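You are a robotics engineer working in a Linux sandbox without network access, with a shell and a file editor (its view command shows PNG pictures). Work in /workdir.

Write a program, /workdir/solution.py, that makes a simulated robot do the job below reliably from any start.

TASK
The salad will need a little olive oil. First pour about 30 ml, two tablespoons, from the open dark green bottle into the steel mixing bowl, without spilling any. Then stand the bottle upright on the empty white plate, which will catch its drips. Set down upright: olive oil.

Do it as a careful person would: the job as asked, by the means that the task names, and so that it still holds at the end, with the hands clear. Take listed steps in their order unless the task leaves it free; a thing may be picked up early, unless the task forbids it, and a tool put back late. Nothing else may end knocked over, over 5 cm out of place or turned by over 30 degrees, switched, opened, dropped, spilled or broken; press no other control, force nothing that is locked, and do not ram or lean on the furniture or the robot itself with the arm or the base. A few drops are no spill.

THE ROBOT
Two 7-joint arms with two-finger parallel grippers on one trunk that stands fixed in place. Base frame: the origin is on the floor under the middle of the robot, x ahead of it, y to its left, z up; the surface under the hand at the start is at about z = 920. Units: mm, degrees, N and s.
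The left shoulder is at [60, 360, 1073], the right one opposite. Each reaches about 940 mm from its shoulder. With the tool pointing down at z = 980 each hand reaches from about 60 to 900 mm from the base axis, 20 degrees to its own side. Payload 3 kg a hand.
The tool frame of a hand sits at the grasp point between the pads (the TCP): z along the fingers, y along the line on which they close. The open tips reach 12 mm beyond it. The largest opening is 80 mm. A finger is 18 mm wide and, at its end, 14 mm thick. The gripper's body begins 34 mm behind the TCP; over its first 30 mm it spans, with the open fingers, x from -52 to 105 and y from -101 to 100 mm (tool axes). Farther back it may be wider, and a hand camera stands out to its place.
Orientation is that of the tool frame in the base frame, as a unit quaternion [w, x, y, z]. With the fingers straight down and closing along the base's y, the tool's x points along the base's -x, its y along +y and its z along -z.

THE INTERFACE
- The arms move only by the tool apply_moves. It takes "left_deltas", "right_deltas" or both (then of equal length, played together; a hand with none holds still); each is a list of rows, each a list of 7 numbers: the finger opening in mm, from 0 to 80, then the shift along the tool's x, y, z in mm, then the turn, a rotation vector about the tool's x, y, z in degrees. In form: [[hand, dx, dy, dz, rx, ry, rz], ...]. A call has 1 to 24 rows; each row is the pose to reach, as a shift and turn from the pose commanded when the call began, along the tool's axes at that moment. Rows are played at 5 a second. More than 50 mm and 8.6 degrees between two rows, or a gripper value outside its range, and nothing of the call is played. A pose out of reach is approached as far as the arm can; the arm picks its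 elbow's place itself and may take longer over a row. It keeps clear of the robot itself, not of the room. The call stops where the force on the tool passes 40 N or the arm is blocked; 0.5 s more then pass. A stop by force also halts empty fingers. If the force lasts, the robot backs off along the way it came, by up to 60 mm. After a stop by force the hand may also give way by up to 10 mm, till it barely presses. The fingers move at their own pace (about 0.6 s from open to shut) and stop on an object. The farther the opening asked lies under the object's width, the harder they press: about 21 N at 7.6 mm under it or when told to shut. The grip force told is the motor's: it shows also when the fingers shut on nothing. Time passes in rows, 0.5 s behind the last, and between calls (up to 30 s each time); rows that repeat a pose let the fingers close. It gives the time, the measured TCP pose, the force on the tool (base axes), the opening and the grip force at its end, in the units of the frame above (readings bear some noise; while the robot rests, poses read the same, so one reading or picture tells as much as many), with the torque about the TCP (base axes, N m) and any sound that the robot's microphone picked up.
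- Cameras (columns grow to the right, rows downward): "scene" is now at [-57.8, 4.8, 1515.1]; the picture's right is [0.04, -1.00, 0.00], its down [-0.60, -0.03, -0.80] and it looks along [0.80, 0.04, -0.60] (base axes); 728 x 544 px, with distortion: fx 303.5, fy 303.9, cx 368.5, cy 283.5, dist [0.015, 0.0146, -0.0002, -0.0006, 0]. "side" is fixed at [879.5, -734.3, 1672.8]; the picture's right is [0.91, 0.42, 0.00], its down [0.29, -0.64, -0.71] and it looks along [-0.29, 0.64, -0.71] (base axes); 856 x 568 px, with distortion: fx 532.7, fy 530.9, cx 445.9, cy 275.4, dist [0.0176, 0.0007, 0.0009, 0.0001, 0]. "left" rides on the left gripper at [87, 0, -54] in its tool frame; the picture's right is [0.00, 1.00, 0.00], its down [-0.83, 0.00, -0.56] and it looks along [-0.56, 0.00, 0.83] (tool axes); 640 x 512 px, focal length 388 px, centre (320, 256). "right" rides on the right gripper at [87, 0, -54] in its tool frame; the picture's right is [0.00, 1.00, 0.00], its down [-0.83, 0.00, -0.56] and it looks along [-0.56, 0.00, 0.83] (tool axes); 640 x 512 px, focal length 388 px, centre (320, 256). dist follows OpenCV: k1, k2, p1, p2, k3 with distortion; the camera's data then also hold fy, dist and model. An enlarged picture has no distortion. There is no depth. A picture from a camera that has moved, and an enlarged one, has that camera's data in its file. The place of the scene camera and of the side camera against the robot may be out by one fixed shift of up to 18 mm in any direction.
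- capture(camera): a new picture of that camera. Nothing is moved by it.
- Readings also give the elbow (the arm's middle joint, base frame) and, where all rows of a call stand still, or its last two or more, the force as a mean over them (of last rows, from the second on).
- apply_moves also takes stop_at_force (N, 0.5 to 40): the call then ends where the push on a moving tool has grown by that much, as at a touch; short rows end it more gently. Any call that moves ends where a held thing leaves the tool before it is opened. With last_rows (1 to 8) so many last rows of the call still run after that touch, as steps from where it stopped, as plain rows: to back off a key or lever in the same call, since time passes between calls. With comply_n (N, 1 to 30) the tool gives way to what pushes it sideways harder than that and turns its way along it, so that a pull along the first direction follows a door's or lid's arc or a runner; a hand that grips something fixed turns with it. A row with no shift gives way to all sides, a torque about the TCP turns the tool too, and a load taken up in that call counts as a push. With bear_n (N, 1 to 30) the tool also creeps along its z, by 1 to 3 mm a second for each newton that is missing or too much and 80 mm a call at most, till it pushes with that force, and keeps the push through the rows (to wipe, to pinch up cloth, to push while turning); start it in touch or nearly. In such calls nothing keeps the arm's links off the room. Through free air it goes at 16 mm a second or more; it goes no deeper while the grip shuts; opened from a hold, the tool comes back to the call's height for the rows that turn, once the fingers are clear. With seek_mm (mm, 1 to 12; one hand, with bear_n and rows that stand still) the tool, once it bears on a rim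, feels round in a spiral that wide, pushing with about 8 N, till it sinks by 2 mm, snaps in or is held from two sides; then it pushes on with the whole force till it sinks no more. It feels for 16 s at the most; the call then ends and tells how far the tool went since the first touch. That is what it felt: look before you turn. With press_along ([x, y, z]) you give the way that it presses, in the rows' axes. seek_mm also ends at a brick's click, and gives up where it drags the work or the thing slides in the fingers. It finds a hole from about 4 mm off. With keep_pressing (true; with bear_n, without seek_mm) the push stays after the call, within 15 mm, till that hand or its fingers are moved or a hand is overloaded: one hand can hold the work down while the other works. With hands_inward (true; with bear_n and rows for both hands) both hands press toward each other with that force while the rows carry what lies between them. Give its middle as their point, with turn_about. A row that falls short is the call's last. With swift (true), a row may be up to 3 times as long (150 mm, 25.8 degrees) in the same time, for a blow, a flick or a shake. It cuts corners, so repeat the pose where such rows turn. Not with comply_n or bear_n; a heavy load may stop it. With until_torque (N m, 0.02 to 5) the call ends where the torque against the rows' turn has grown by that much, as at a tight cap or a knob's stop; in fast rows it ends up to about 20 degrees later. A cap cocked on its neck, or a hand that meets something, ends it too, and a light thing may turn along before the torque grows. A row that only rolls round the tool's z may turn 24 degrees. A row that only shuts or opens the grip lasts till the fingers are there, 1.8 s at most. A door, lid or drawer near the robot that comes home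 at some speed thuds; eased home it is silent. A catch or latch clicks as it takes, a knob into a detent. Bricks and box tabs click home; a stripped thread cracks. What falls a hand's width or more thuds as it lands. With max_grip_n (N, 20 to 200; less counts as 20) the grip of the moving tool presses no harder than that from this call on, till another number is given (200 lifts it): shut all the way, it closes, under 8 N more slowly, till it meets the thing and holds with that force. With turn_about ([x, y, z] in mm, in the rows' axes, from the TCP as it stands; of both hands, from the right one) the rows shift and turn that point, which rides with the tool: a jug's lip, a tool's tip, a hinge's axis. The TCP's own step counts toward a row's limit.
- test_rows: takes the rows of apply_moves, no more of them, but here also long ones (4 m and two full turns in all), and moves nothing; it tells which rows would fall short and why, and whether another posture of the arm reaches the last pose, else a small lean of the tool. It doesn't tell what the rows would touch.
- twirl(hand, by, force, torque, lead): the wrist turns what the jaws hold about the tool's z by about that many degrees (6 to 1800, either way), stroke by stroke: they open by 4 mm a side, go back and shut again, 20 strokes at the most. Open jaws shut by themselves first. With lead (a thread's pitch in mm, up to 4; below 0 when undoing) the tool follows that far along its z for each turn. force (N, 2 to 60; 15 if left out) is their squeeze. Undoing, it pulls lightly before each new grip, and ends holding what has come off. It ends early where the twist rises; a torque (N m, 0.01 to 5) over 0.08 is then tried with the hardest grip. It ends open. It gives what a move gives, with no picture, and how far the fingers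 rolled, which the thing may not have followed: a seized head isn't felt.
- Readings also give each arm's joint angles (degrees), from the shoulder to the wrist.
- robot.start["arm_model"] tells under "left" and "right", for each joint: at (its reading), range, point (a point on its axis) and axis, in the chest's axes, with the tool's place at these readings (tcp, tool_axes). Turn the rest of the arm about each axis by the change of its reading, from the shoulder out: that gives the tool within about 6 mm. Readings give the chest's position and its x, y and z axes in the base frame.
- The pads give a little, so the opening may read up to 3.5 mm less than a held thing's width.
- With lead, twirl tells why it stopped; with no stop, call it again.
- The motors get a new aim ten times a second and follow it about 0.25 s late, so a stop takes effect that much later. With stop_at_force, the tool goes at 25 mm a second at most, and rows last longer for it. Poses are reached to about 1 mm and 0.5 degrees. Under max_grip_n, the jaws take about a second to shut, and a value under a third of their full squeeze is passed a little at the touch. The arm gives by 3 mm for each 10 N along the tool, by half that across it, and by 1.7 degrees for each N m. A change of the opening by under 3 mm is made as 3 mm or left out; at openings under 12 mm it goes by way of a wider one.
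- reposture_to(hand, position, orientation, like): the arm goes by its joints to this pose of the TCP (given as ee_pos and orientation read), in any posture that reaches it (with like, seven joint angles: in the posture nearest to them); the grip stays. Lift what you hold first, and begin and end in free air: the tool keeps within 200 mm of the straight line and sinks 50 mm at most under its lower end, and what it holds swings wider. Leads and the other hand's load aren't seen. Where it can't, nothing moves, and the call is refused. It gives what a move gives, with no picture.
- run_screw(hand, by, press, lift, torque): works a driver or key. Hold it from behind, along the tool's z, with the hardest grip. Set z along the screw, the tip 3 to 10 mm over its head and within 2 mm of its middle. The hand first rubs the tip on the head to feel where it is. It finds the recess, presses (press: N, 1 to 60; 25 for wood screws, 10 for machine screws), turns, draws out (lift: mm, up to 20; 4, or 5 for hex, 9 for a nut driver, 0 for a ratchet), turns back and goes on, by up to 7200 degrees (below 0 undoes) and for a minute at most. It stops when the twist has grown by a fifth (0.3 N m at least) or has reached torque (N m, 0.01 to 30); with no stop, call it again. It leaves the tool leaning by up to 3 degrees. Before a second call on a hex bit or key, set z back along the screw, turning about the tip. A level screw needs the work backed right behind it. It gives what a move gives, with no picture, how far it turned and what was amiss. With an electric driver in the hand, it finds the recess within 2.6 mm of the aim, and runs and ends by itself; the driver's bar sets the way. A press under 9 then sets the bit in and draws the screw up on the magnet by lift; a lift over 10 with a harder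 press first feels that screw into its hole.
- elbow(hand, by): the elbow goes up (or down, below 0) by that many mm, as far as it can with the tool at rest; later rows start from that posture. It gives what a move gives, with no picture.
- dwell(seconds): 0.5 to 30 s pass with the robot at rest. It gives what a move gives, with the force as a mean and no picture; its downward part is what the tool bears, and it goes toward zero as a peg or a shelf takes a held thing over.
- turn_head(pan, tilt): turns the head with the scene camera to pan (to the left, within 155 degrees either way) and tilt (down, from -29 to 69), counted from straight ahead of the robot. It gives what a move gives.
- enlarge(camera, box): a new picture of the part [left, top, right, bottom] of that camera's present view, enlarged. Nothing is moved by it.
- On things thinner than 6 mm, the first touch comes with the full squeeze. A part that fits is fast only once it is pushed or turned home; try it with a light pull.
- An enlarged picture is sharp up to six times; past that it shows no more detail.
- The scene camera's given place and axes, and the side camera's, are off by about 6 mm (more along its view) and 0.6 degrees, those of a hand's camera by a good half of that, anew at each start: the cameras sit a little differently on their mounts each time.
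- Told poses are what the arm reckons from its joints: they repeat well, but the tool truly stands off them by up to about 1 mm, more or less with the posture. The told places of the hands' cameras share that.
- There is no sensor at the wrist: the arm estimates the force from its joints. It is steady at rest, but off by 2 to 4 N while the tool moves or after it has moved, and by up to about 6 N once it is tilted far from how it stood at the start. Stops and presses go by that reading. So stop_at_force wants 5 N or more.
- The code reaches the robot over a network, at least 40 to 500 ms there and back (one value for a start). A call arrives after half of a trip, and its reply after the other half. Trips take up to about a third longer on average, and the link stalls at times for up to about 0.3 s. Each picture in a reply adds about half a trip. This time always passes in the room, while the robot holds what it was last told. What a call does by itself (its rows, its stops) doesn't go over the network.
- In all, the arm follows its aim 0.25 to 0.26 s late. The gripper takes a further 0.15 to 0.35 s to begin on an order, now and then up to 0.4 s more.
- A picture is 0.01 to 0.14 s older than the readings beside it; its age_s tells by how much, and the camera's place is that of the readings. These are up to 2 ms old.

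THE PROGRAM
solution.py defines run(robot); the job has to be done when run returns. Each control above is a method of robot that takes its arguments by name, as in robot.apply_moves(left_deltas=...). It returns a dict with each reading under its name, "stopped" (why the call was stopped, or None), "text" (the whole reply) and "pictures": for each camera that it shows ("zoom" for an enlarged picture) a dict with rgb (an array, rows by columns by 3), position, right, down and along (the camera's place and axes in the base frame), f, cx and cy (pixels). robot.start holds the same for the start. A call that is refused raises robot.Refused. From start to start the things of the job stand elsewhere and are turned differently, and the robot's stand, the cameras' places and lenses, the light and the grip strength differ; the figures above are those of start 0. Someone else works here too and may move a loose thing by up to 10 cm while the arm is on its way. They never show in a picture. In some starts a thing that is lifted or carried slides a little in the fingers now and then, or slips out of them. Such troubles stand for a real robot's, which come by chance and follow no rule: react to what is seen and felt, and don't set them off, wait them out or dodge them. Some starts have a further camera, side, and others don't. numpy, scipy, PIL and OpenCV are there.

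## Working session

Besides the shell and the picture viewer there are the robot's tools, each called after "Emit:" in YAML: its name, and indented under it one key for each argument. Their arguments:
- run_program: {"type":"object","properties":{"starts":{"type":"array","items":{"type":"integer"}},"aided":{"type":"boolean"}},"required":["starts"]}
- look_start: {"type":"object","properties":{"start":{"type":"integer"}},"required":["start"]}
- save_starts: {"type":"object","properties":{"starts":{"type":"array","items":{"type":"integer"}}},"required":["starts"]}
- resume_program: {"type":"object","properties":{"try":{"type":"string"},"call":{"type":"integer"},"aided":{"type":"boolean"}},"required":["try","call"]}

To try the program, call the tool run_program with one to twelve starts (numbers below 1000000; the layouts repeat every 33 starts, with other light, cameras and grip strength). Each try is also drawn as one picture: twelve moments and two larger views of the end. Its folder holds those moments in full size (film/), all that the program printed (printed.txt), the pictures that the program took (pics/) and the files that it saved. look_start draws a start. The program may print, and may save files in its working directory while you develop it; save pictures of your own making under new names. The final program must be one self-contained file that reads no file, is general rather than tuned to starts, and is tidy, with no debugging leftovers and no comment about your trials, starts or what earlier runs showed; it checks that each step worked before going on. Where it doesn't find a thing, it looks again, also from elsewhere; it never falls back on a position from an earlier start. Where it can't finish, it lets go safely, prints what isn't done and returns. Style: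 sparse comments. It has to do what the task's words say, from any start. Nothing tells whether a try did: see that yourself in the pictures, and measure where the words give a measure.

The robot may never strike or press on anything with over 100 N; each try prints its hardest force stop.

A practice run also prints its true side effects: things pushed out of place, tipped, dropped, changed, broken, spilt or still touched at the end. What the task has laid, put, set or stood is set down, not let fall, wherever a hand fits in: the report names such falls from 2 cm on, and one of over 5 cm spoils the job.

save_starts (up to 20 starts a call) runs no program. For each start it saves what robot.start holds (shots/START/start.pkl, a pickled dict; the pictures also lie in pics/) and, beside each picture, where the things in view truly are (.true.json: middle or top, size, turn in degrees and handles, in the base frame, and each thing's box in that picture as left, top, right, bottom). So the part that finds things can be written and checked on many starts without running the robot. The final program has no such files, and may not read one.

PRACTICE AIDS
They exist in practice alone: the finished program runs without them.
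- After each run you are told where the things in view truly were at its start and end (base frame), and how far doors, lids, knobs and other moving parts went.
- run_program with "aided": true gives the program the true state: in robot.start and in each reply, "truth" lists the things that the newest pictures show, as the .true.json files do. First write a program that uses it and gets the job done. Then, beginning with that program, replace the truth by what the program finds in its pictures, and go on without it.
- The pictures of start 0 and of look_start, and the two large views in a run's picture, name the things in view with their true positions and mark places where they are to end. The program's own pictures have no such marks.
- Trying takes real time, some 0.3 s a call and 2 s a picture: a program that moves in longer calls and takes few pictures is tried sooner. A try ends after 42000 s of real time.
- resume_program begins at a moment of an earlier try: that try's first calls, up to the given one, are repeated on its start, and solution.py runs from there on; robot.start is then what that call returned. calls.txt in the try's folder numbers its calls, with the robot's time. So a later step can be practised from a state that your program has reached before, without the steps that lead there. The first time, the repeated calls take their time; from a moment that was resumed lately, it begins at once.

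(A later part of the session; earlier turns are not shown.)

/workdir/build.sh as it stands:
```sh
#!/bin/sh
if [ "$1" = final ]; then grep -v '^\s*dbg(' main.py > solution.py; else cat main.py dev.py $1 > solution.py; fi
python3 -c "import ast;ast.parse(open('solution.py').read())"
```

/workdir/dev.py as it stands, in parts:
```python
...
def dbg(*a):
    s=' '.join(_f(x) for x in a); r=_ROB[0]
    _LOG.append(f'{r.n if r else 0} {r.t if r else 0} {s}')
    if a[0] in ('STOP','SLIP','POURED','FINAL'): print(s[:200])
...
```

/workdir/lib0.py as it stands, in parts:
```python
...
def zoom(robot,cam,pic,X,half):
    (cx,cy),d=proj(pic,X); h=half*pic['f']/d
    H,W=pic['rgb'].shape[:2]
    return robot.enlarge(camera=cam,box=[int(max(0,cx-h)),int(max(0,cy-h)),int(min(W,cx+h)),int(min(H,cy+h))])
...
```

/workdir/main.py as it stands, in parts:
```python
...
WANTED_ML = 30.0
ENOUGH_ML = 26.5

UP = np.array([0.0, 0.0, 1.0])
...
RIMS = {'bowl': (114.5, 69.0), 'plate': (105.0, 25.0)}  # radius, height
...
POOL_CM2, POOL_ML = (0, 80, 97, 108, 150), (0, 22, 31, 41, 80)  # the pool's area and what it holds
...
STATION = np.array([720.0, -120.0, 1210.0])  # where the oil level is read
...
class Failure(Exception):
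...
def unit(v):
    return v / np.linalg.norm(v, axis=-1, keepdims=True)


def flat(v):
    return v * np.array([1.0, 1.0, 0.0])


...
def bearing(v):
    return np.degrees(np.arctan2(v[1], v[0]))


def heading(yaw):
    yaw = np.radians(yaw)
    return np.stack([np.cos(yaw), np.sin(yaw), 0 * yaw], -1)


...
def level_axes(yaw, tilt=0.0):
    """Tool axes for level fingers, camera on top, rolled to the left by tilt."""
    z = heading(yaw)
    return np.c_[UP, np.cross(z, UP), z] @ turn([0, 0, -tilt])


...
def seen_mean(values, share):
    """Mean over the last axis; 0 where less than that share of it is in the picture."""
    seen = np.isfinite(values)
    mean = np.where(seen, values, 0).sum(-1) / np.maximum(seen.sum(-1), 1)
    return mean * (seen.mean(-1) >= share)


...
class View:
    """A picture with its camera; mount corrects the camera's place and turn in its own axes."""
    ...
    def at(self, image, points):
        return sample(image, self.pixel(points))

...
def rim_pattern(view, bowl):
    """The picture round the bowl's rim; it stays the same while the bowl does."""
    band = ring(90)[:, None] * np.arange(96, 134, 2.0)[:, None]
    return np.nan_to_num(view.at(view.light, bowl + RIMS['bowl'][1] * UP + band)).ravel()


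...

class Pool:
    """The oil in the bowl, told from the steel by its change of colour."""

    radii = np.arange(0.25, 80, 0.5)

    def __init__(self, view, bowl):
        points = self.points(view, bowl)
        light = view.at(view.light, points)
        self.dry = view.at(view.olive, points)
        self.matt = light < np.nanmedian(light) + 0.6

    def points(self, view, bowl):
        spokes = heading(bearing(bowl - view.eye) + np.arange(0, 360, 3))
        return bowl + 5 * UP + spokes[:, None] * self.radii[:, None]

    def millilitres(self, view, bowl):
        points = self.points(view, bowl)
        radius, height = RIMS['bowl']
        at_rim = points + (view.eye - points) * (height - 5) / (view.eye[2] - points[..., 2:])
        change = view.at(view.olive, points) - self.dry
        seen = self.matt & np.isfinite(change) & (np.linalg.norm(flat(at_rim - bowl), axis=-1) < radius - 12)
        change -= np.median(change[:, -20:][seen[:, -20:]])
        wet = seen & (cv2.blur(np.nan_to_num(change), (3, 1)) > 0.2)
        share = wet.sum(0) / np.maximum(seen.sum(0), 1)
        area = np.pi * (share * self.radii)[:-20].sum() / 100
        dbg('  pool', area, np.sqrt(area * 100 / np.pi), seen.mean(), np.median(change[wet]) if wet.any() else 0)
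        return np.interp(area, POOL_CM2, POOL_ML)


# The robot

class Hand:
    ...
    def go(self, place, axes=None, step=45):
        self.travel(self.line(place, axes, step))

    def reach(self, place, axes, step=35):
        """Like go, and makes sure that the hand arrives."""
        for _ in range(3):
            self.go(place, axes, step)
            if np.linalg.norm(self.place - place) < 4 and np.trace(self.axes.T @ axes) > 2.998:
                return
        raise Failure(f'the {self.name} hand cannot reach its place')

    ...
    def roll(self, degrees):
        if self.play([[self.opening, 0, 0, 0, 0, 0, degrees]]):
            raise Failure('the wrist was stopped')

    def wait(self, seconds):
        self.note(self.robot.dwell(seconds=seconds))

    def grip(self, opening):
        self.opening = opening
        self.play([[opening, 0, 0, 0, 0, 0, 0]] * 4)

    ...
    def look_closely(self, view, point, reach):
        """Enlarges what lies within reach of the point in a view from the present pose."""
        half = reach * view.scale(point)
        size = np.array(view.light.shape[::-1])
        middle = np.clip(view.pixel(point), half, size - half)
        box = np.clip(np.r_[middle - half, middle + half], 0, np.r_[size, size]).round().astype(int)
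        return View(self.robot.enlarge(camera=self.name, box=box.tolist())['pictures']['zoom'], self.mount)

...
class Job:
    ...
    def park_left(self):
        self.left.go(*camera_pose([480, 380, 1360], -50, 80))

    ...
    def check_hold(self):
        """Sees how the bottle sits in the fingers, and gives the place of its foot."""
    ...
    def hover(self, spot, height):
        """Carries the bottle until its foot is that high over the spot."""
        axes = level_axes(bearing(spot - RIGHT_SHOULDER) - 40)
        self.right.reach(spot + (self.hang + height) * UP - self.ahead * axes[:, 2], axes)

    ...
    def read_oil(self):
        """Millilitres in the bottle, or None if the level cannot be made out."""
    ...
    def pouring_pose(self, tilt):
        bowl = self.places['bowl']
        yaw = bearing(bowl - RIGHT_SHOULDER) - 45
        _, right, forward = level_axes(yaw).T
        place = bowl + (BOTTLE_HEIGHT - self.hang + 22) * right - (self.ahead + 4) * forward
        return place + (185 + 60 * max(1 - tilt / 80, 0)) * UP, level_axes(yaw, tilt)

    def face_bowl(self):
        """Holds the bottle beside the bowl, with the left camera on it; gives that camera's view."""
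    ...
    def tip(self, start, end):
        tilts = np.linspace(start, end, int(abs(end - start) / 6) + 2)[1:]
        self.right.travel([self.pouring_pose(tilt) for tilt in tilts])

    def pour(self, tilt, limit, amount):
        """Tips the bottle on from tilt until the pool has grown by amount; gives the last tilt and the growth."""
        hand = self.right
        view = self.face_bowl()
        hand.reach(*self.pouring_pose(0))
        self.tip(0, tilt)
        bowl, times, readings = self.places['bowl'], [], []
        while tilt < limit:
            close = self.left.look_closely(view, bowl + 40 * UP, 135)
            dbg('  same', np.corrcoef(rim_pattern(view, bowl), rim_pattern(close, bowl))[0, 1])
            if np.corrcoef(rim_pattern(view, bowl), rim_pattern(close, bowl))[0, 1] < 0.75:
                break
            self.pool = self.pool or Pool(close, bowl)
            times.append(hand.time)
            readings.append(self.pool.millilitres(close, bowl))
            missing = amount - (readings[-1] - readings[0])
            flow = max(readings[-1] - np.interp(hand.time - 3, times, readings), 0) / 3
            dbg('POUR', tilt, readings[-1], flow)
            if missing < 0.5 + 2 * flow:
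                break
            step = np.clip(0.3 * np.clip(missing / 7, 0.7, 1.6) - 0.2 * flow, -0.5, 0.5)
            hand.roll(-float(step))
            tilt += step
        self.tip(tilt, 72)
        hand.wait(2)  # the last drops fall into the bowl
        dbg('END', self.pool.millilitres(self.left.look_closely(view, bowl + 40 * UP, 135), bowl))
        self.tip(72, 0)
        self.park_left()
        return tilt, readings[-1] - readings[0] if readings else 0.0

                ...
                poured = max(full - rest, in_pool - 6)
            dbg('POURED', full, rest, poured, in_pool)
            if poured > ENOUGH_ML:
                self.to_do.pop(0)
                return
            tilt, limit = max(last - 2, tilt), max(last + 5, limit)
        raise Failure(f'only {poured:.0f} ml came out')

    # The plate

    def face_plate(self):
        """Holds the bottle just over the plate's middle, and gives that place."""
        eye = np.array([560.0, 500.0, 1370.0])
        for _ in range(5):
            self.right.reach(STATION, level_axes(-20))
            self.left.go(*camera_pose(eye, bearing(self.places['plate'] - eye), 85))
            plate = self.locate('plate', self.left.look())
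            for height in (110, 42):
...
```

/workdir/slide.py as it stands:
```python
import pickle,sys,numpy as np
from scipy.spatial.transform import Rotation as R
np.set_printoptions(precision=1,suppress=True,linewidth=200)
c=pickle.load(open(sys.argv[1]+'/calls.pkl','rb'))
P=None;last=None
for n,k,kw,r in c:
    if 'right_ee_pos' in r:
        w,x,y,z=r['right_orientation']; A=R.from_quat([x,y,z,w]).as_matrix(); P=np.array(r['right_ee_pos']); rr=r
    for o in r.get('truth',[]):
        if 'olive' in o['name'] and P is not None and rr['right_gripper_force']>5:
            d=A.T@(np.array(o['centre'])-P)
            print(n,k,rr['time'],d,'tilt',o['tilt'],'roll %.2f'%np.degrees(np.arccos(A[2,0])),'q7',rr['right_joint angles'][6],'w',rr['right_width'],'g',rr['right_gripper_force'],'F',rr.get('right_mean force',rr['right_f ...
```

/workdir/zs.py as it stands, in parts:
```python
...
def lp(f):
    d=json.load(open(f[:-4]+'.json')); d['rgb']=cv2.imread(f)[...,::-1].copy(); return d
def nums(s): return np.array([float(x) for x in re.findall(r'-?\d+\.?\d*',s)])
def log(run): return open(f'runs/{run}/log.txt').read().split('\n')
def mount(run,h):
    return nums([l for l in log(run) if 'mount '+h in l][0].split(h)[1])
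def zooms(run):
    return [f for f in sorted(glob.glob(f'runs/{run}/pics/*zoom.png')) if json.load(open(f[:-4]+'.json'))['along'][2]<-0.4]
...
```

View /workdir/view/a.png

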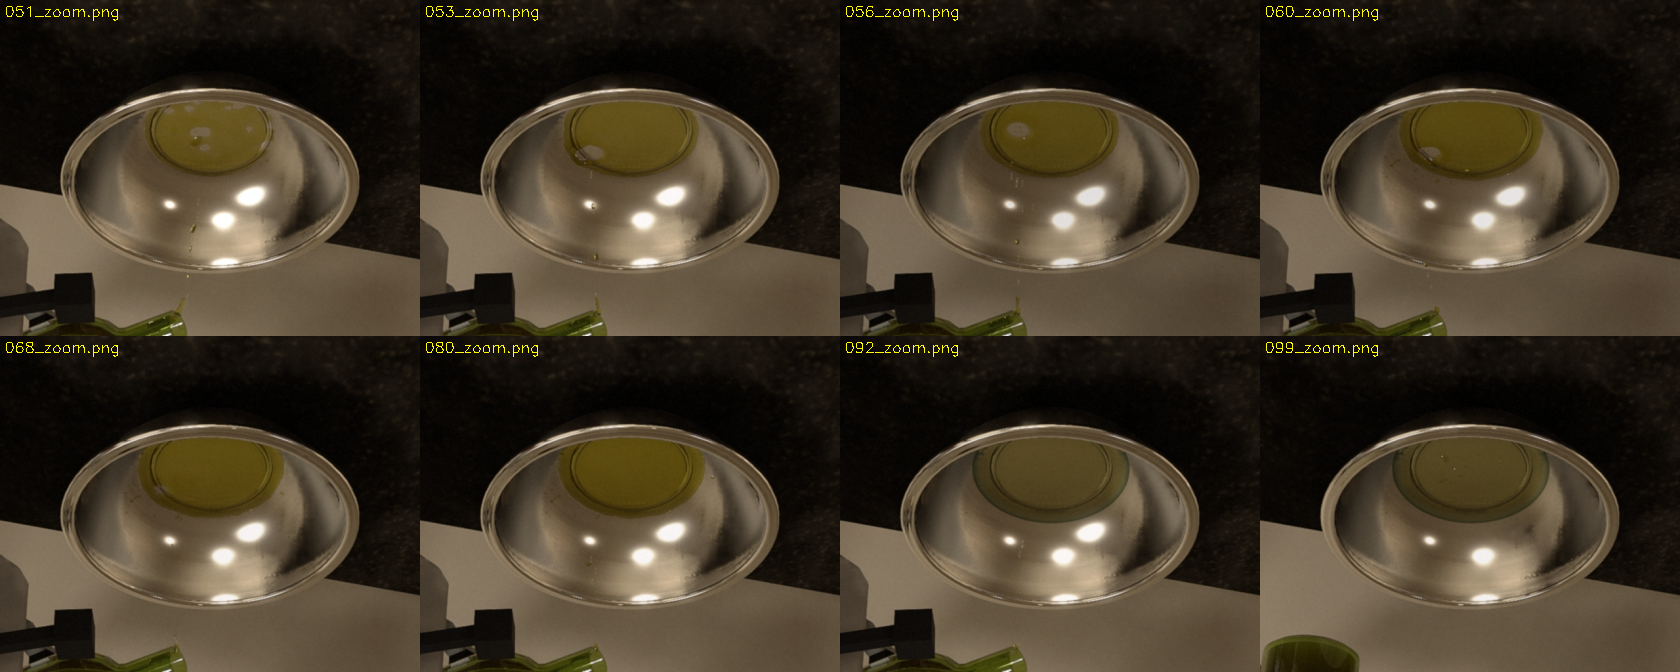

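```bash
cd /workdir && python3 - <<'E'
s=open('main.py').read()
a=s.index("class Pool:"); b=s.index("# The robot\n")
s=s[:a]+'''class Pool:
    """The oil in the bowl. While oil runs in, the steel's tint grows in step with the amount."""

    radii = np.arange(0.25, 80, 0.5)

    def __init__(self, view, bowl):
        points = self.points(view, bowl)
        light = view.at(view.light, points)
        self.dry = view.at(view.olive, points)
        self.matt = light < np.nanmedian(light) + 0.6

    def points(self, view, bowl):
        spokes = heading(bearing(bowl - view.eye) + np.arange(0, 360, 3))
        return bowl + 5 * UP + spokes[:, None] * self.radii[:, None]

    def millilitres(self, view, bowl):
        points, wall = self.points(view, bowl), self.radii > 68
        radius, height = RIMS['bowl']
        at_rim = points + (view.eye - points) * (height - 5) / (view.eye[2] - points[..., 2:])
        tint = view.at(view.olive, points) - self.dry
        seen = self.matt & np.isfinite(tint) & (np.linalg.norm(flat(at_rim - bowl), axis=-1) < radius - 12)
        tint -= np.median(tint[seen & wall])
        rings = seen_mean(np.where(seen, tint, np.nan).T, 0.1) * np.pi * self.radii
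        return ML_PER_TINT * rings[~wall].sum() * unit(view.eye - bowl)[2]


'''+s[b:]
import re
s=re.sub(r"POOL_CM2, POOL_ML = .*\n","ML_PER_TINT = 0.0087  # for a square millimetre of the pool, as the camera sees it\n",s)
a=s.index("    def pour(self, tilt, limit, amount):"); b=s.index("    # The plate\n")
s=s[:a]+'''    def pour(self, tilt, limit, held, error):
        """Tips the bottle on from tilt until the pool, less error, shows the wanted amount.

        Gives the last tilt and what the pool showed; held is what the bowl holds already.
        """
        hand = self.right
        view = self.face_bowl()
        hand.reach(*self.pouring_pose(0))
        self.tip(0, tilt)
        bowl, times, amounts = self.places['bowl'], [], []

        def gauge():
            close = self.left.look_closely(view, bowl + 40 * UP, 135)
            dbg('  same', np.corrcoef(rim_pattern(view, bowl), rim_pattern(close, bowl))[0, 1])
            if np.corrcoef(rim_pattern(view, bowl), rim_pattern(close, bowl))[0, 1] < 0.75:
                return None  # the bowl has been moved
            self.pool = self.pool or Pool(close, bowl)
            dbg('  raw', self.pool.millilitres(close, bowl))
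            return max(self.pool.millilitres(close, bowl) - error, held)

        while tilt < limit and (amount := gauge()) is not None:
            times.append(hand.time)
            amounts.append(amount)
            flow = max(amount - np.interp(hand.time - 3, times, amounts), 0) / 3
            dbg('POUR', tilt, amount, flow)
            if amount + 2 * flow > WANTED_ML - 1:
                break
            step = np.clip(0.3 * np.clip((WANTED_ML - amount) / 7, 0.8, 1.6) - 0.2 * flow, -0.5, 0.5)
            hand.roll(-float(step))
            tilt += step
        self.tip(tilt, 72)
        held = max([gauge() or held] + amounts[-1:])
        hand.wait(2)  # the last drops fall into the bowl
        self.tip(72, 0)
        self.park_left()
        return tilt, held

    def pour_oil(self):
        full = self.read_oil()
        tilt, limit = (80.0, 125.0) if full is None else (100.5 - full / 17, 111.5 - full / 17)
        poured = error = 0.0
        for _ in range(5):
            last, shown = self.pour(tilt, limit, poured, error)
            rest = self.read_oil()
            poured = shown if None in (full, rest) or rest > full + 2 else max(full - rest, shown + error - 8)
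            error += shown - poured
            dbg('POURED', full, rest, poured, shown, error)
            if poured > ENOUGH_ML:
                self.to_do.pop(0)
                return
            tilt, limit = max(last - 2, tilt), last + 3 + (WANTED_ML - poured) / 4
        raise Failure(f'only {poured:.0f} ml came out')

'''+s[b:]
s=s.replace("ENOUGH_ML = 26.5","ENOUGH_ML = 27.0")
open('main.py','w').write(s)
E
cat > x3.py <<'E'
def _weigh(self):
    h=self.right; spot=self.places['bottle']
    self.hover(spot,110)
    for i in range(3):
        self.check_hold(); self.hover(spot,10); self.hover(spot,3)
        a=self.robot.dwell(seconds=4)['right_mean force']
        h.grip(80.0); b=self.robot.dwell(seconds=4)['right_mean force']
        print('weight',a,b,round(b[2]-a[2],2))
        h.grip(0.0); h.go(h.place+20*UP)
    self.hover(spot,120)
def _pour_oil(self):
    h=self.right
    full=self.read_oil(); self.park_left(); _weigh(self); h.reach(STATION, level_axes(-20))
    h.reach(*self.pouring_pose(0)); self.tip(0,92); self.tip(92,96); h.wait(3); self.tip(96,98); h.wait(3); self.tip(98,99.5); h.wait(10); self.tip(99.5,72); h.wait(2); self.tip(72,0)
    rest=self.read_oil(); dbg('POURED',full,rest,full-rest); self.park_left(); _weigh(self)
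    self.to_do.pop(0)
Job.pour_oil=_pour_oil
E
./build.sh x3.py
```

```text
(no output)
```

Emit:
run_program:
  starts: [1]
  aided: true

```text
start 1: the program ran to its end; ended at 227 s after 121 calls; force stops 0; side effects: oil bottle is still touched; picture: runs/013_start1/film.png
truly, at the start (base frame, mm): olive oil bottle middle [698.0, 102.0, 1034.0], turned -101.0 degrees; steel mixing bowl middle [884.0, -183.0, 955.0], turned -145.0 degrees; salad plate middle [449.0, 255.0, 932.0], turned 179.0 degrees; top end island unit drawer middle [607.0, -110.0, 788.0], slid to 0.0 (shut 0.0, open 475.0)
truly, at the end (base frame, mm): olive oil bottle middle [683.0, 99.0, 1035.0], turned -107.0 degrees; steel mixing bowl middle [884.0, -183.0, 955.0], turned -145.0 degrees; salad plate middle [449.0, 255.0, 932.0], turned 179.0 degrees; oil bottle cap middle [950.0, 50.0, 929.0], turned -90.0 degrees; top end island unit drawer middle [607.0, -110.0, 788.0], slid to 0.0 (shut 0.0, open 475.0)
truly, parts that move: top end island unit drawer slides from 0 (shut) to 475 (open) mm: 0 at the start, 0 to 0 on the way, 0 at the end; second end island unit drawer slides from 0 (shut) to 475 (open) mm: 0 at the start, 0 to 0 on the way, 0 at the end
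SLIP
STOP right stopped in row 5 (right hand): the force on the tool changed by as much as was asked; the commanded pose now lies on the row's line, as far along as the tool got
weight [3.32, 1.18, -3.99] [2.98, 1.02, -0.19] 3.8
weight [3.18, 1.75, -4.68] [3.08, 1.13, 0.87] 5.55
weight [2.35, -0.41, -3.1] [1.96, 1.03, 0.96] 4.06
POURED 208.09 86.97 121.13
weight [2.62, 0.69, 5.69] [2.5, 0.19, 3.67] -2.02
weight [1.75, 0.59, -2.43] [1.45, -0.76, 3.74] 6.17
weight [3.49, 0.31, -2.84] [3.81, 0.51, 1.43] 4.27
STOP right stopped in row 1 (right hand): the held thing left the tool; the commanded pose is now the measured one
Not done: pouring the oil and standing the bottle on the plate, because the right arm was stopped: stopped in row 1 (right hand): the held thing left the tool; the commanded pose is now the measured one.
```

```bash
cd /workdir && grep -E 'hold|SLIP|STOP|stage 26' runs/013_start1/log.txt | cut -c1-120; python3 slide.py runs/013_start1 2>/dev/null | grep -v -E 'enlarge' | cut -c1-135 | sed -n '1,12p'; echo ...; python3 slide.py runs/013_start1 2>/dev/null | grep -v -E 'enlarge' | cut -c1-135 | tail -22
```

```text
16 23.5 stage 26 [698.2  101.67 920.  ] [ 0.   -0.02  0.38]
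19 26.9 hold [-102.42    0.78    6.52] 0.88 80.10
22 30.8 hold [-118.38    0.95    6.22] 0.87 77.30
22 30.8 SLIP
23 33.2 STOP right stopped in row 5 (right hand): the force on the tool changed by as much as was asked; the commanded p
37 51.1 stage 26 [697.72 100.83 920.  ] [0.   0.43 0.59]
40 54.7 hold [-101.56    0.01    6.46] 0.85 80.10
43 58.6 hold [-101.49    0.47    6.77] 0.73 76.70
46 64.0 hold [-101.86   -0.09    7.16] 0.81 76.70
53 74.5 hold [-101.74    0.3     6.28] 0.88 76.70
61 91.6 hold [-105.52   -0.17    6.77] 0.75 76.70
69 107.8 hold [-109.11    0.35    7.29] 0.91 76.70
91 165.6 hold [-138.36    1.32    8.2 ] 0.66 75.90
98 175.6 hold [-146.51   -0.94    8.12] 0.73 75.90
106 193.8 hold [-155.91   -1.06   12.73] 0.52 73.40
114 209.8 hold [-163.91   -2.07   16.74] 0.51 70.60
121 226.9 STOP right stopped in row 1 (right hand): the held thing left the tool; the commanded pose is now the measured
20 apply_moves 29.5 [11.9  0.1  6. ] tilt 0 roll 0.08 q7 -43.5 w 77.3 g 28.2 F [2.49, 0.63, 1.15] z 1022.1
21 apply_moves 30.8 [-4.3  0.5  4.5] tilt 0 roll 0.33 q7 -44.6 w 77.3 g 27.7 F [4.5, 1.6, 3.3] z 1038.3
22 capture 30.8 [-4.3  0.5  4.5] tilt 0 roll 0.33 q7 -44.6 w 77.3 g 27.7 F [4.5, 1.6, 3.3] z 1038.3
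23 apply_moves 33.2 [-4.3  0.5  4.5] tilt 0 roll 0.26 q7 -44.5 w 77.3 g 28.4 F [4.7, 2.0, 1.5] z 1038.3
41 apply_moves 57.3 [12.8 -0.1  5.7] tilt 0 roll 0.00 q7 -43.2 w 76.7 g 27.6 F [2.67, -1.58, 1.43] z 1021.2
42 apply_moves 58.6 [12.8  0.3  6.6] tilt 0 roll 0.08 q7 -44.3 w 76.7 g 28.3 F [3.8, 1.8, -5.5] z 1035.2
43 capture 58.6 [12.8  0.3  6.6] tilt 0 roll 0.08 q7 -44.3 w 76.7 g 28.3 F [3.8, 1.8, -5.5] z 1035.2
44 apply_moves 61.3 [12.2  0.7  6.1] tilt 0 roll 0.11 q7 -54.5 w 76.7 g 28.3 F [4.2, 0.3, -5.5] z 1146.8
45 apply_moves 64.0 [12.9 -0.1  5.8] tilt 0 roll 0.26 q7 -54.8 w 76.7 g 28.2 F [3.6, 2.1, -5.1] z 1210.1
46 capture 64.0 [12.9 -0.1  5.8] tilt 0 roll 0.26 q7 -54.8 w 76.7 g 28.2 F [3.6, 2.1, -5.1] z 1210.1
47 apply_moves 67.8 [12.9 -0.2  5.5] tilt 0 roll 0.26 q7 -54.7 w 76.7 g 28.5 F [4.2, 1.2, -5.2] z 1210.1
48 capture 67.8 [12.9 -0.2  5.5] tilt 0 roll 0.26 q7 -54.7 w 76.7 g 28.5 F [4.2, 1.2, -5.2] z 1210.1
...
92 apply_moves 169.2 [-23.8   0.1   4.1] tilt 1 roll 0.08 q7 -54.5 w 75.9 g 28.4 F [2.8, 1.5, -2.5] z 1210.8
93 capture 169.2 [-23.8  -0.2   5. ] tilt 1 roll 0.08 q7 -54.5 w 75.9 g 28.4 F [2.8, 1.5, -2.5] z 1210.8
96 apply_moves 173.0 [-23.6  -0.1   5. ] tilt 1 roll 0.16 q7 -54.5 w 75.9 g 28.1 F [2.9, 2.4, -3.7] z 1210.6
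97 apply_moves 175.6 [-28.    0.2   5. ] tilt 1 roll nan q7 -56.4 w 75.9 g 27.6 F [3.4, 1.1, -2.0] z 1168.0
98 capture 175.6 [-31.    1.2   5.1] tilt 3 roll nan q7 -56.4 w 75.9 g 27.6 F [3.4, 1.1, -2.0] z 1168.0
99 apply_moves 178.3 [-36.9   1.9   4.1] tilt 4 roll 0.18 q7 -47.5 w 73.6 g 27.7 F [2.9, 0.8, -2.2] z 1076.9
100 apply_moves 179.2 [-37.1   2.    3.9] tilt 4 roll 0.52 q7 -46.9 w 73.6 g 28.2 F [2.6, 0.7, 5.5] z 1073.1
101 dwell 183.8 [-37.1   1.9   4. ] tilt 4 roll 0.47 q7 -46.9 w 73.6 g 27.8 F [2.62, 0.69, 5.69] z 1073.1
104 apply_moves 192.8 [-37.8   1.4   4.3] tilt 4 roll 0.41 q7 -47.0 w 73.4 g 27.7 F [2.6, 0.31, 3.66] z 1073.8
105 apply_moves 193.8 [-37.3   1.7   3.7] tilt 4 roll 0.18 q7 -48.6 w 73.4 g 27.6 F [2.8, 0.2, -4.1] z 1089.3
106 capture 193.8 [-37.3   1.7   3.7] tilt 4 roll 0.18 q7 -48.6 w 73.4 g 27.6 F [2.8, 0.2, -4.1] z 1089.3
107 apply_moves 195.2 [-37.7   1.8   4.4] tilt 4 roll 0.34 q7 -48.3 w 73.4 g 27.7 F [3.3, 0.4, -2.6] z 1086.7
108 apply_moves 196.1 [-37.5   1.8   3.3] tilt 4 roll 0.24 q7 -47.8 w 73.4 g 28.1 F [1.6, 0.5, -2.4] z 1078.5
109 dwell 200.8 [-37.6   1.5   4.1] tilt 4 roll 0.24 q7 -47.8 w 73.4 g 28.5 F [1.75, 0.59, -2.43] z 1078.6
112 apply_moves 208.9 [-44.6   2.2   2.4] tilt 3 roll 0.24 q7 -48.1 w 70.6 g 27.6 F [1.82, -0.51, 4.66] z 1080.6
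113 apply_moves 209.8 [-45.1   1.3   2.4] tilt 4 roll 0.44 q7 -49.7 w 70.6 g 28.0 F [3.8, 0.0, -4.5] z 1097.1
114 capture 209.8 [-44.1   1.2   3.4] tilt 3 roll 0.44 q7 -49.7 w 70.6 g 28.0 F [3.8, 0.0, -4.5] z 1097.1
115 apply_moves 211.3 [-44.7   2.    2.6] tilt 3 roll nan q7 -48.9 w 70.6 g 28.0 F [3.4, -0.3, -2.9] z 1095.7
116 apply_moves 212.2 [-44.7   2.    3.1] tilt 3 roll 0.24 q7 -48.1 w 70.6 g 27.9 F [3.4, 0.4, -2.7] z 1086.7
117 dwell 216.8 [-44.5   2.    3.3] tilt 3 roll nan q7 -48.2 w 70.8 g 28.4 F [3.49, 0.31, -2.84] z 1086.5
120 apply_moves 225.2 [-58.8   1.9  -0.3] tilt 2 roll 0.75 q7 -47.9 w 52.4 g 26.9 F [2.64, -1.03, 8.3] z 1093.8
121 apply_moves 226.9 [-73.4   2.9   0.7] tilt 2 roll 0.47 q7 -49.5 w 30.5 g 28.1 F [3.8, 1.8, 0.5] z 1108.4
```

View /workdir/runs/013_start1/film.png

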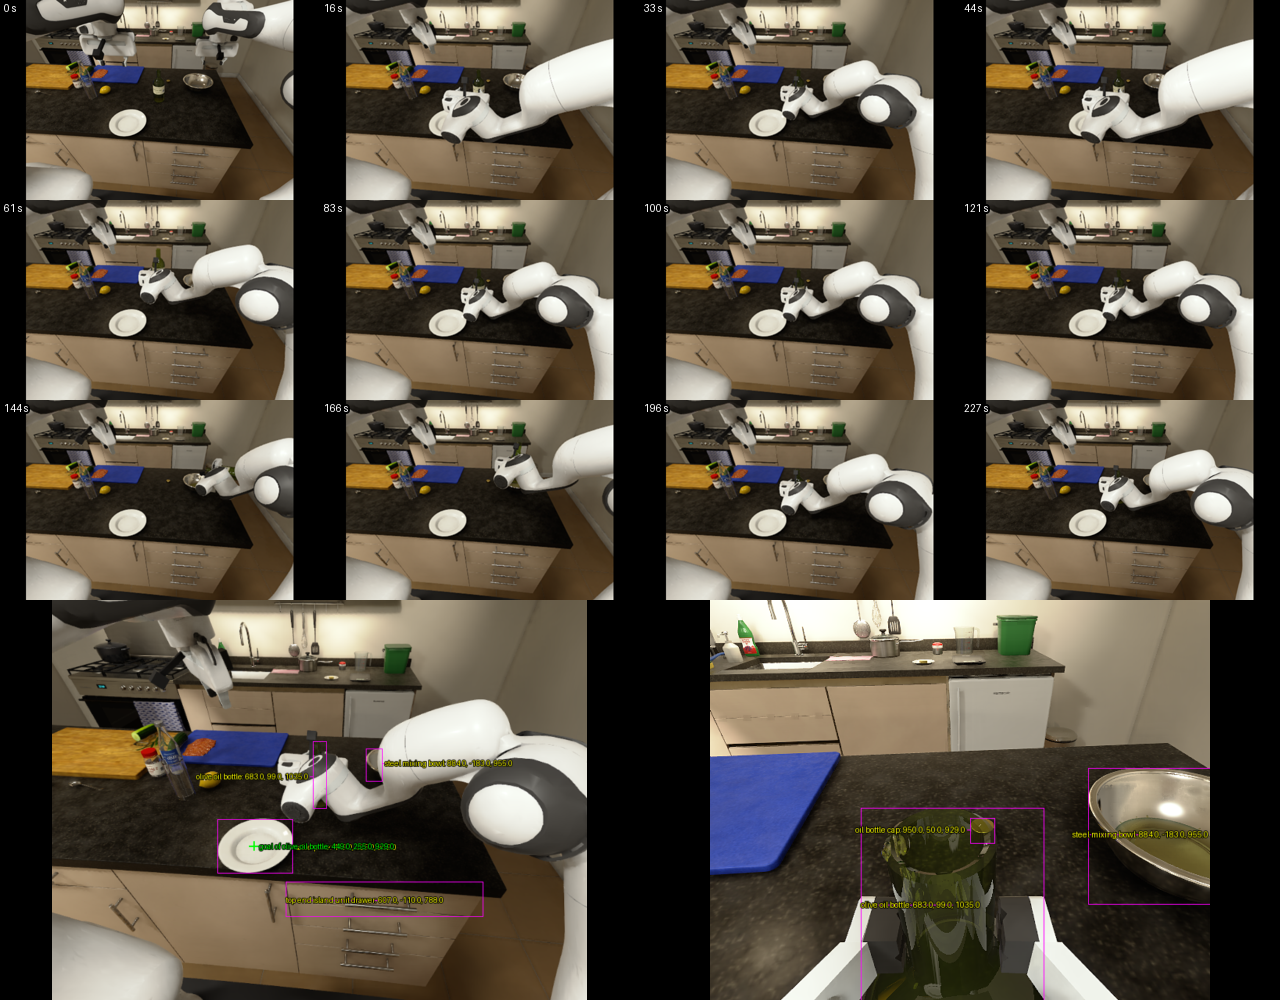

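```bash
cd /workdir && python3 slide.py runs/013_start1 2>/dev/null | grep -v -E 'enlarge|capture' | cut -c1-125 | sed -n '9,44p'; for r in 011_start1 011_start12 012_start33; do echo $r; python3 slide.py runs/$r 2>/dev/null | awk '{gsub(/\[/," ");print $1,$2,$3,$4,$(NF-9),$(NF-5)}' | awk 'NR==1||($4-p>1.5||p-$4>1.5){print; p=$4}'; done
```

```text
51 apply_moves 71.6 [13.  -0.   5.7] tilt 0 roll 0.18 q7 -54.7 w 76.7 g 28.3 F [4.6, 0.5, -5.5] z 1210.0
52 apply_moves 74.5 [12.9 -0.2  6.4] tilt 0 roll 0.24 q7 -52.5 w 76.7 g 27.9 F [3.9, 0.3, -4.1] z 1131.1
54 apply_moves 77.1 [12.7 -0.1  5.8] tilt 0 roll 0.08 q7 -44.3 w 76.7 g 28.0 F [3.1, -0.2, -4.3] z 1032.3
55 apply_moves 78.0 [12.6  0.3  6.3] tilt 0 roll 0.08 q7 -43.1 w 76.7 g 28.1 F [3.3, 0.6, -3.8] z 1024.4
56 dwell 82.6 [13.   0.4  6.1] tilt 0 roll 0.00 q7 -43.3 w 76.7 g 27.7 F [3.32, 1.18, -3.99] z 1024.0
59 apply_moves 90.6 [ 8.6 -0.3  6.4] tilt 0 roll 0.00 q7 -43.4 w 76.7 g 27.6 F [3.01, 1.1, -0.01] z 1025.4
60 apply_moves 91.6 [8.9 0.4 5.7] tilt 0 roll 0.08 q7 -44.9 w 76.7 g 27.9 F [3.4, 0.4, -5.2] z 1044.1
62 apply_moves 93.3 [ 8.9 -0.4  6.2] tilt 0 roll 0.08 q7 -44.6 w 76.7 g 27.9 F [4.1, 0.4, -3.8] z 1036.1
63 apply_moves 94.2 [9.1 0.4 6.1] tilt 0 roll 0.24 q7 -43.8 w 76.7 g 28.7 F [3.2, 1.6, -4.7] z 1027.9
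64 dwell 98.8 [8.7 0.5 6.1] tilt 0 roll 0.16 q7 -43.8 w 76.7 g 28.2 F [3.18, 1.75, -4.68] z 1028.3
67 apply_moves 106.8 [ 5.3 -0.2  6.6] tilt 0 roll 0.08 q7 -44.0 w 76.7 g 28.3 F [3.43, 2.01, 1.05] z 1028.7
68 apply_moves 107.8 [5.6 0.5 6.5] tilt 0 roll 0.00 q7 -45.5 w 76.7 g 27.9 F [1.7, 1.3, -5.0] z 1048.4
70 apply_moves 109.7 [5.5 0.4 7.1] tilt 0 roll 0.00 q7 -44.7 w 76.7 g 27.5 F [1.6, 0.7, -3.5] z 1039.5
71 apply_moves 110.7 [5.8 0.  6.4] tilt 0 roll 0.00 q7 -44.1 w 76.7 g 27.9 F [2.3, -0.3, -3.0] z 1031.2
72 dwell 115.3 [ 5.6 -0.1  6.4] tilt 0 roll 0.00 q7 -44.1 w 76.7 g 27.8 F [2.35, -0.41, -3.1] z 1031.4
75 apply_moves 123.3 [ 1.9 -0.3  6.8] tilt 0 roll 0.00 q7 -44.3 w 76.4 g 28.6 F [2.25, 1.95, 0.96] z 1032.1
77 apply_moves 125.9 [-18.9   0.5   4.9] tilt 0 roll 0.11 q7 -53.8 w 76.7 g 28.1 F [2.7, 0.0, -4.2] z 1146.9
78 apply_moves 128.5 [-18.8  -0.1   5.5] tilt 1 roll 0.33 q7 -55.0 w 76.7 g 27.4 F [2.6, 1.6, -4.0] z 1210.8
79 apply_moves 131.0 [-19.1   0.    5. ] tilt 0 roll 0.11 q7 -49.7 w 76.7 g 28.1 F [3.9, 1.0, -5.3] z 1165.1
80 apply_moves 134.9 [-21.6  -0.5   4.5] tilt 91 roll 91.63 q7 -134.1 w 75.9 g 28.1 F [1.6, 1.2, -4.8] z 1104.9
81 apply_moves 135.8 [-21.7  -0.5   4.6] tilt 96 roll 96.35 q7 -138.7 w 75.9 g 28.1 F [3.1, 0.4, -3.3] z 1105.1
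82 dwell 139.4 [-21.7  -0.4   4.5] tilt 96 roll 96.35 q7 -138.7 w 75.9 g 27.6 F [3.32, 0.36, -3.41] z 1105.0
83 apply_moves 140.3 [-21.5   0.3   5.1] tilt 97 roll 97.77 q7 -140.3 w 75.9 g 28.2 F [3.4, 1.2, -3.0] z 1104.8
84 dwell 143.9 [-21.3   0.2   5. ] tilt 97 roll 97.77 q7 -140.3 w 75.9 g 28.6 F [3.37, 1.17, -2.94] z 1104.9
85 apply_moves 144.8 [-21.6  -0.6   5.3] tilt 99 roll 99.48 q7 -142.0 w 75.9 g 27.8 F [2.5, 0.2, -3.7] z 1105.0
86 dwell 155.5 [-20.9   0.4   4.8] tilt 99 roll 99.48 q7 -142.1 w 75.9 g 28.0 F [2.56, 0.19, -3.42] z 1105.2
87 apply_moves 157.2 [-21.2   0.2   4.7] tilt 72 roll 72.23 q7 -115.6 w 75.9 g 27.8 F [3.6, 0.2, -3.9] z 1111.3
88 dwell 159.9 [-21.3  -0.1   4.5] tilt 72 roll 72.23 q7 -115.6 w 75.9 g 27.8 F [3.64, 0.4, -4.04] z 1111.6
89 apply_moves 163.2 [-24.1   0.5   4.4] tilt 1 roll 0.26 q7 -49.8 w 75.9 g 28.0 F [3.7, 0.3, -5.3] z 1165.1
90 apply_moves 165.6 [-23.9  -0.2   4.3] tilt 1 roll 0.18 q7 -54.5 w 75.9 g 28.4 F [2.6, 0.2, -4.0] z 1210.9
92 apply_moves 169.2 [-23.8   0.1   4.1] tilt 1 roll 0.08 q7 -54.5 w 75.9 g 28.4 F [2.8, 1.5, -2.5] z 1210.8
96 apply_moves 173.0 [-23.6  -0.1   5. ] tilt 1 roll 0.16 q7 -54.5 w 75.9 g 28.1 F [2.9, 2.4, -3.7] z 1210.6
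97 apply_moves 175.6 [-28.    0.2   5. ] tilt 1 roll nan q7 -56.4 w 75.9 g 27.6 F [3.4, 1.1, -2.0] z 1168.0
99 apply_moves 178.3 [-36.9   1.9   4.1] tilt 4 roll 0.18 q7 -47.5 w 73.6 g 27.7 F [2.9, 0.8, -2.2] z 1076.9
100 apply_moves 179.2 [-37.1   2.    3.9] tilt 4 roll 0.52 q7 -46.9 w 73.6 g 28.2 F [2.6, 0.7, 5.5] z 1073.1
101 dwell 183.8 [-37.1   1.9   4. ] tilt 4 roll 0.47 q7 -46.9 w 73.6 g 27.8 F [2.62, 0.69, 5.69] z 1073.1
011_start1
20 apply_moves 28.6 11.9 w F
31 apply_moves 44.4 10.2 w F
011_start12
20 apply_moves 28.2 11.5 w F
30 apply_moves 41.4 7.9 w F
012_start33
20 apply_moves 32.3 12.6 w F
30 apply_moves 47.8 9.1 w F
79 apply_moves 118.8 4.2 w F
```

```bash
cd /workdir && cat > x2.py <<'E'
def _pour_oil(self):
    full=self.read_oil(); h=self.right
    view=self.face_bowl(); h.reach(*self.pouring_pose(0)); t=105-full/17-2; self.tip(0,t); bowl=self.places['bowl']
    h.wait(1); self.left.look_closely(view,bowl+40*UP,135)
    h.roll(-6.5)
    for i in range(14):
        r=self.robot.dwell(seconds=0.5 if i<6 else 2.0); dbg('W',r['right_mean force'],r['right_moment'])
        self.left.look_closely(view,bowl+40*UP,135)
    self.tip(t+6.5,72); h.wait(2); self.left.look_closely(view,bowl+40*UP,135); self.tip(72,0); self.park_left()
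    rest=self.read_oil(); dbg('POURED',full,rest,full-rest)
    self.to_do.pop(0)
Job.pour_oil=_pour_oil
E
./build.sh x2.py; python3 - <<'E'
from zs import *
v=View(lp('runs/011_start1/pics/'+sorted(f.split('/')[-1] for f in glob.glob('runs/011_start1/pics/*zoom.png'))[0]),mount('011_start1','left'))
f=sorted(glob.glob('runs/011_start1/pics/*zoom.png'))[0]; im=cv2.imread(f); print(f,im.shape)
im=(255*(im/255.)**0.7).astype(np.uint8)
cv2.imwrite('view/a.png',cv2.resize(im,None,fx=2,fy=2,interpolation=cv2.INTER_CUBIC))
E
```

```text
runs/011_start1/pics/034_zoom.png (512, 640, 3)
```

View /workdir/view/a.png

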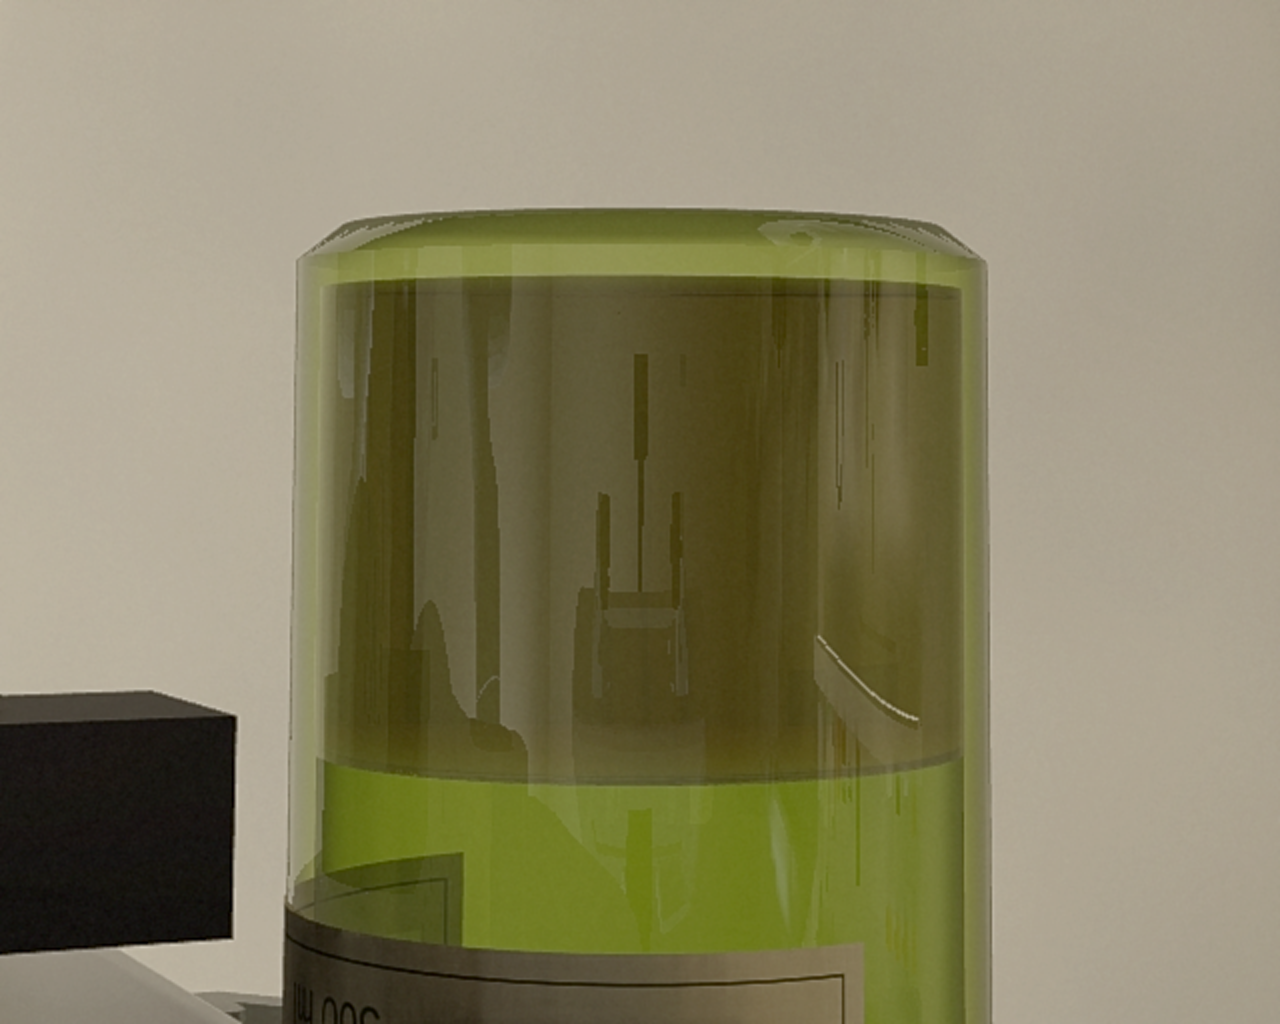

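Emit:
run_program:
  starts: [3,12]
  aided: true

```text
start 3: the program ran to its end; ended at 141 s after 93 calls; force stops 0; side effects: none; picture: runs/014_start3/film.png
truly, at the start (base frame, mm): olive oil bottle middle [872.0, 10.0, 1034.0], turned 108.0 degrees; steel mixing bowl middle [753.0, -356.0, 955.0], turned -80.0 degrees; salad plate middle [617.0, 74.0, 932.0], turned 69.0 degrees; lemon middle [800.0, 420.0, 948.0], turned -50.0 degrees; tall glass middle [730.0, 485.0, 995.0], turned -90.0 degrees
truly, at the end (base frame, mm): olive oil bottle middle [615.0, 73.0, 1040.0], turned 127.0 degrees; steel mixing bowl middle [753.0, -356.0, 955.0], turned -80.0 degrees; salad plate middle [617.0, 74.0, 932.0], turned 69.0 degrees; tall glass middle [730.0, 485.0, 995.0], turned -90.0 degrees; bottle cap middle [894.0, 603.0, 1121.0], turned -65.0 degrees; lemon middle [800.0, 420.0, 948.0], turned -50.0 degrees
truly, parts that move: top end island unit drawer slides from 0 (shut) to 475 (open) mm: 0 at the start, 0 to 0 on the way, 0 at the end
POURED 200.95 97.00 103.95
STOP right stopped in row 18 (right hand): the force on the tool changed by as much as was asked; the commanded pose now lies on the row's line, as far along as the tool got
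FINAL [616.11  70.65 923.83] [[617.    73.96 920.  ], [615.34  75.62 920.  ]]

start 12: the program ran to its end; ended at 155 s after 114 calls; force stops 0; side effects: none; picture: runs/014_start12/film.png
truly, at the start (base frame, mm): olive oil bottle middle [673.0, -91.0, 1034.0], turned -44.0 degrees; steel mixing bowl middle [805.0, -322.0, 955.0], turned 31.0 degrees; salad plate middle [650.0, 198.0, 932.0], turned -95.0 degrees
truly, at the end (base frame, mm): olive oil bottle middle [649.0, 195.0, 1040.0], turned -23.0 degrees; steel mixing bowl middle [805.0, -322.0, 955.0], turned 31.0 degrees; salad plate middle [650.0, 198.0, 932.0], turned -95.0 degrees; tall glass middle [730.0, 485.0, 995.0], turned -90.0 degrees; bottle cap middle [894.0, 603.0, 1121.0], turned -65.0 degrees; lemon middle [800.0, 420.0, 948.0], turned -50.0 degrees
truly, parts that move: top end island unit drawer slides from 0 (shut) to 475 (open) mm: 0 at the start, 0 to 0 on the way, 0 at the end; second end island unit drawer slides from 0 (shut) to 475 (open) mm: 0 at the start, 0 to 0 on the way, 0 at the end
SLIP
STOP right stopped in row 4 (right hand): the force on the tool changed by as much as was asked; the commanded pose now lies on the row's line, as far along as the tool got
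POURED 156.76 65.01 91.76
STOP right stopped in row 19 (right hand): the force on the tool changed by as much as was asked; the commanded pose now lies on the row's line, as far along as the tool got
FINAL [649.31 188.65 922.57] [[650.79 193.31 920.  ], [650.2  196.32 920.  ]]
```

```bash
cd /workdir && python3 - <<'E'
from zs import *
np.set_printoptions(precision=2,suppress=True,linewidth=200)
main.dbg=lambda *a:None
for r in ('014_start3','014_start12'):
    fs=zooms(r); b=bowl(r); m=mount(r,'left'); V=[View(lp(f),m) for f in fs]; P=Pool(V[0],b)
    ml=[P.millilitres(v,b) for v in V]
    W=[nums(l)[[1,2,3,4]] for l in log(r) if ' W ' in l]
    print(r)
    for a,w in zip(ml[1:],W+[0]): print(round(a,1),w)
    print([l for l in log(r) if 'POURED' in l or ' end ' in l or 'hold' in l])
E
```

```text
014_start3
31.5 [59.6   2.13 -0.28 -8.  ]
53.8 [61.3   2.16 -0.27 -7.74]
62.1 [63.1   2.16 -0.28 -7.6 ]
68.3 [64.8   2.19 -0.25 -7.54]
69.5 [66.5   2.19 -0.27 -7.46]
72.1 [68.3   2.17 -0.28 -7.44]
72.6 [71.6   2.2  -0.3  -7.39]
75.6 [74.8   2.17 -0.32 -7.33]
74.4 [78.    2.18 -0.34 -7.32]
73.9 [81.3   2.18 -0.36 -7.32]
73.5 [84.6   2.19 -0.38 -7.3 ]
76.0 [87.8   2.18 -0.39 -7.29]
77.2 [91.1   2.18 -0.38 -7.27]
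77.8 [94.3   2.16 -0.39 -7.26]
22.6 0
['19 28.2 hold [-101.61    0.64    6.35] 0.84 80.00', '22 32.5 hold [-102.51   -1.54    6.48] 0.90 77.00', '25 38.0 hold [-105.76   -3.99   10.35] 0.62 76.20', '72 110.6 hold [-107.61    0.1     9.31] 0.93 76.00', '76 114.5 POURED 200.95 97.00 103.95', '84 125.5 hold [-110.97   -0.75    9.81] 0.78 76.00', '87 132.1 hold [-110.91   -1.04    8.7 ] 0.67 76.00', '93 140.4   end [616.11  70.65 923.83] 0.90 [0.90, 0.67]']
014_start12
34.7 [80.2   1.42 -0.21 -7.08]
53.1 [81.7   1.43 -0.22 -6.89]
60.0 [83.1   1.43 -0.24 -6.77]
66.1 [84.6   1.42 -0.24 -6.69]
70.2 [86.    1.41 -0.24 -6.65]
73.0 [87.5   1.4  -0.23 -6.62]
75.2 [90.5   1.39 -0.21 -6.57]
76.8 [93.4   1.39 -0.23 -6.53]
78.0 [96.3   1.38 -0.22 -6.51]
78.5 [99.3   1.38 -0.22 -6.48]
78.0 [102.2    1.4   -0.21  -6.48]
27.1 [105.2    1.44  -0.2   -6.44]
27.1 [108.2    1.43  -0.21  -6.43]
27.0 [111.1    1.41  -0.21  -6.41]
27.0 0
['19 25.8 hold [-102.47   -0.67    6.08] 0.72 80.00', '22 29.7 hold [-118.21    0.43    7.66] 0.73 75.90', '40 53.5 hold [-102.86   -0.84    7.05] 0.80 80.00', '43 57.2 hold [-103.45    0.36    7.35] 0.75 76.00', '46 61.2 hold [-109.88   -0.24    7.22] 0.66 76.00', '93 126.1 hold [-125.94    1.09    9.59] 0.63 76.00', '97 129.6 POURED 156.76 65.01 91.76', '105 140.2 hold [-127.72    0.85   11.09] 0.69 75.90', '108 146.4 hold [-126.85    0.58   11.82] 0.74 75.90', '114 154.3   end [649.31 188.65 922.57] 0.69 [0.69, 0.67]']
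```

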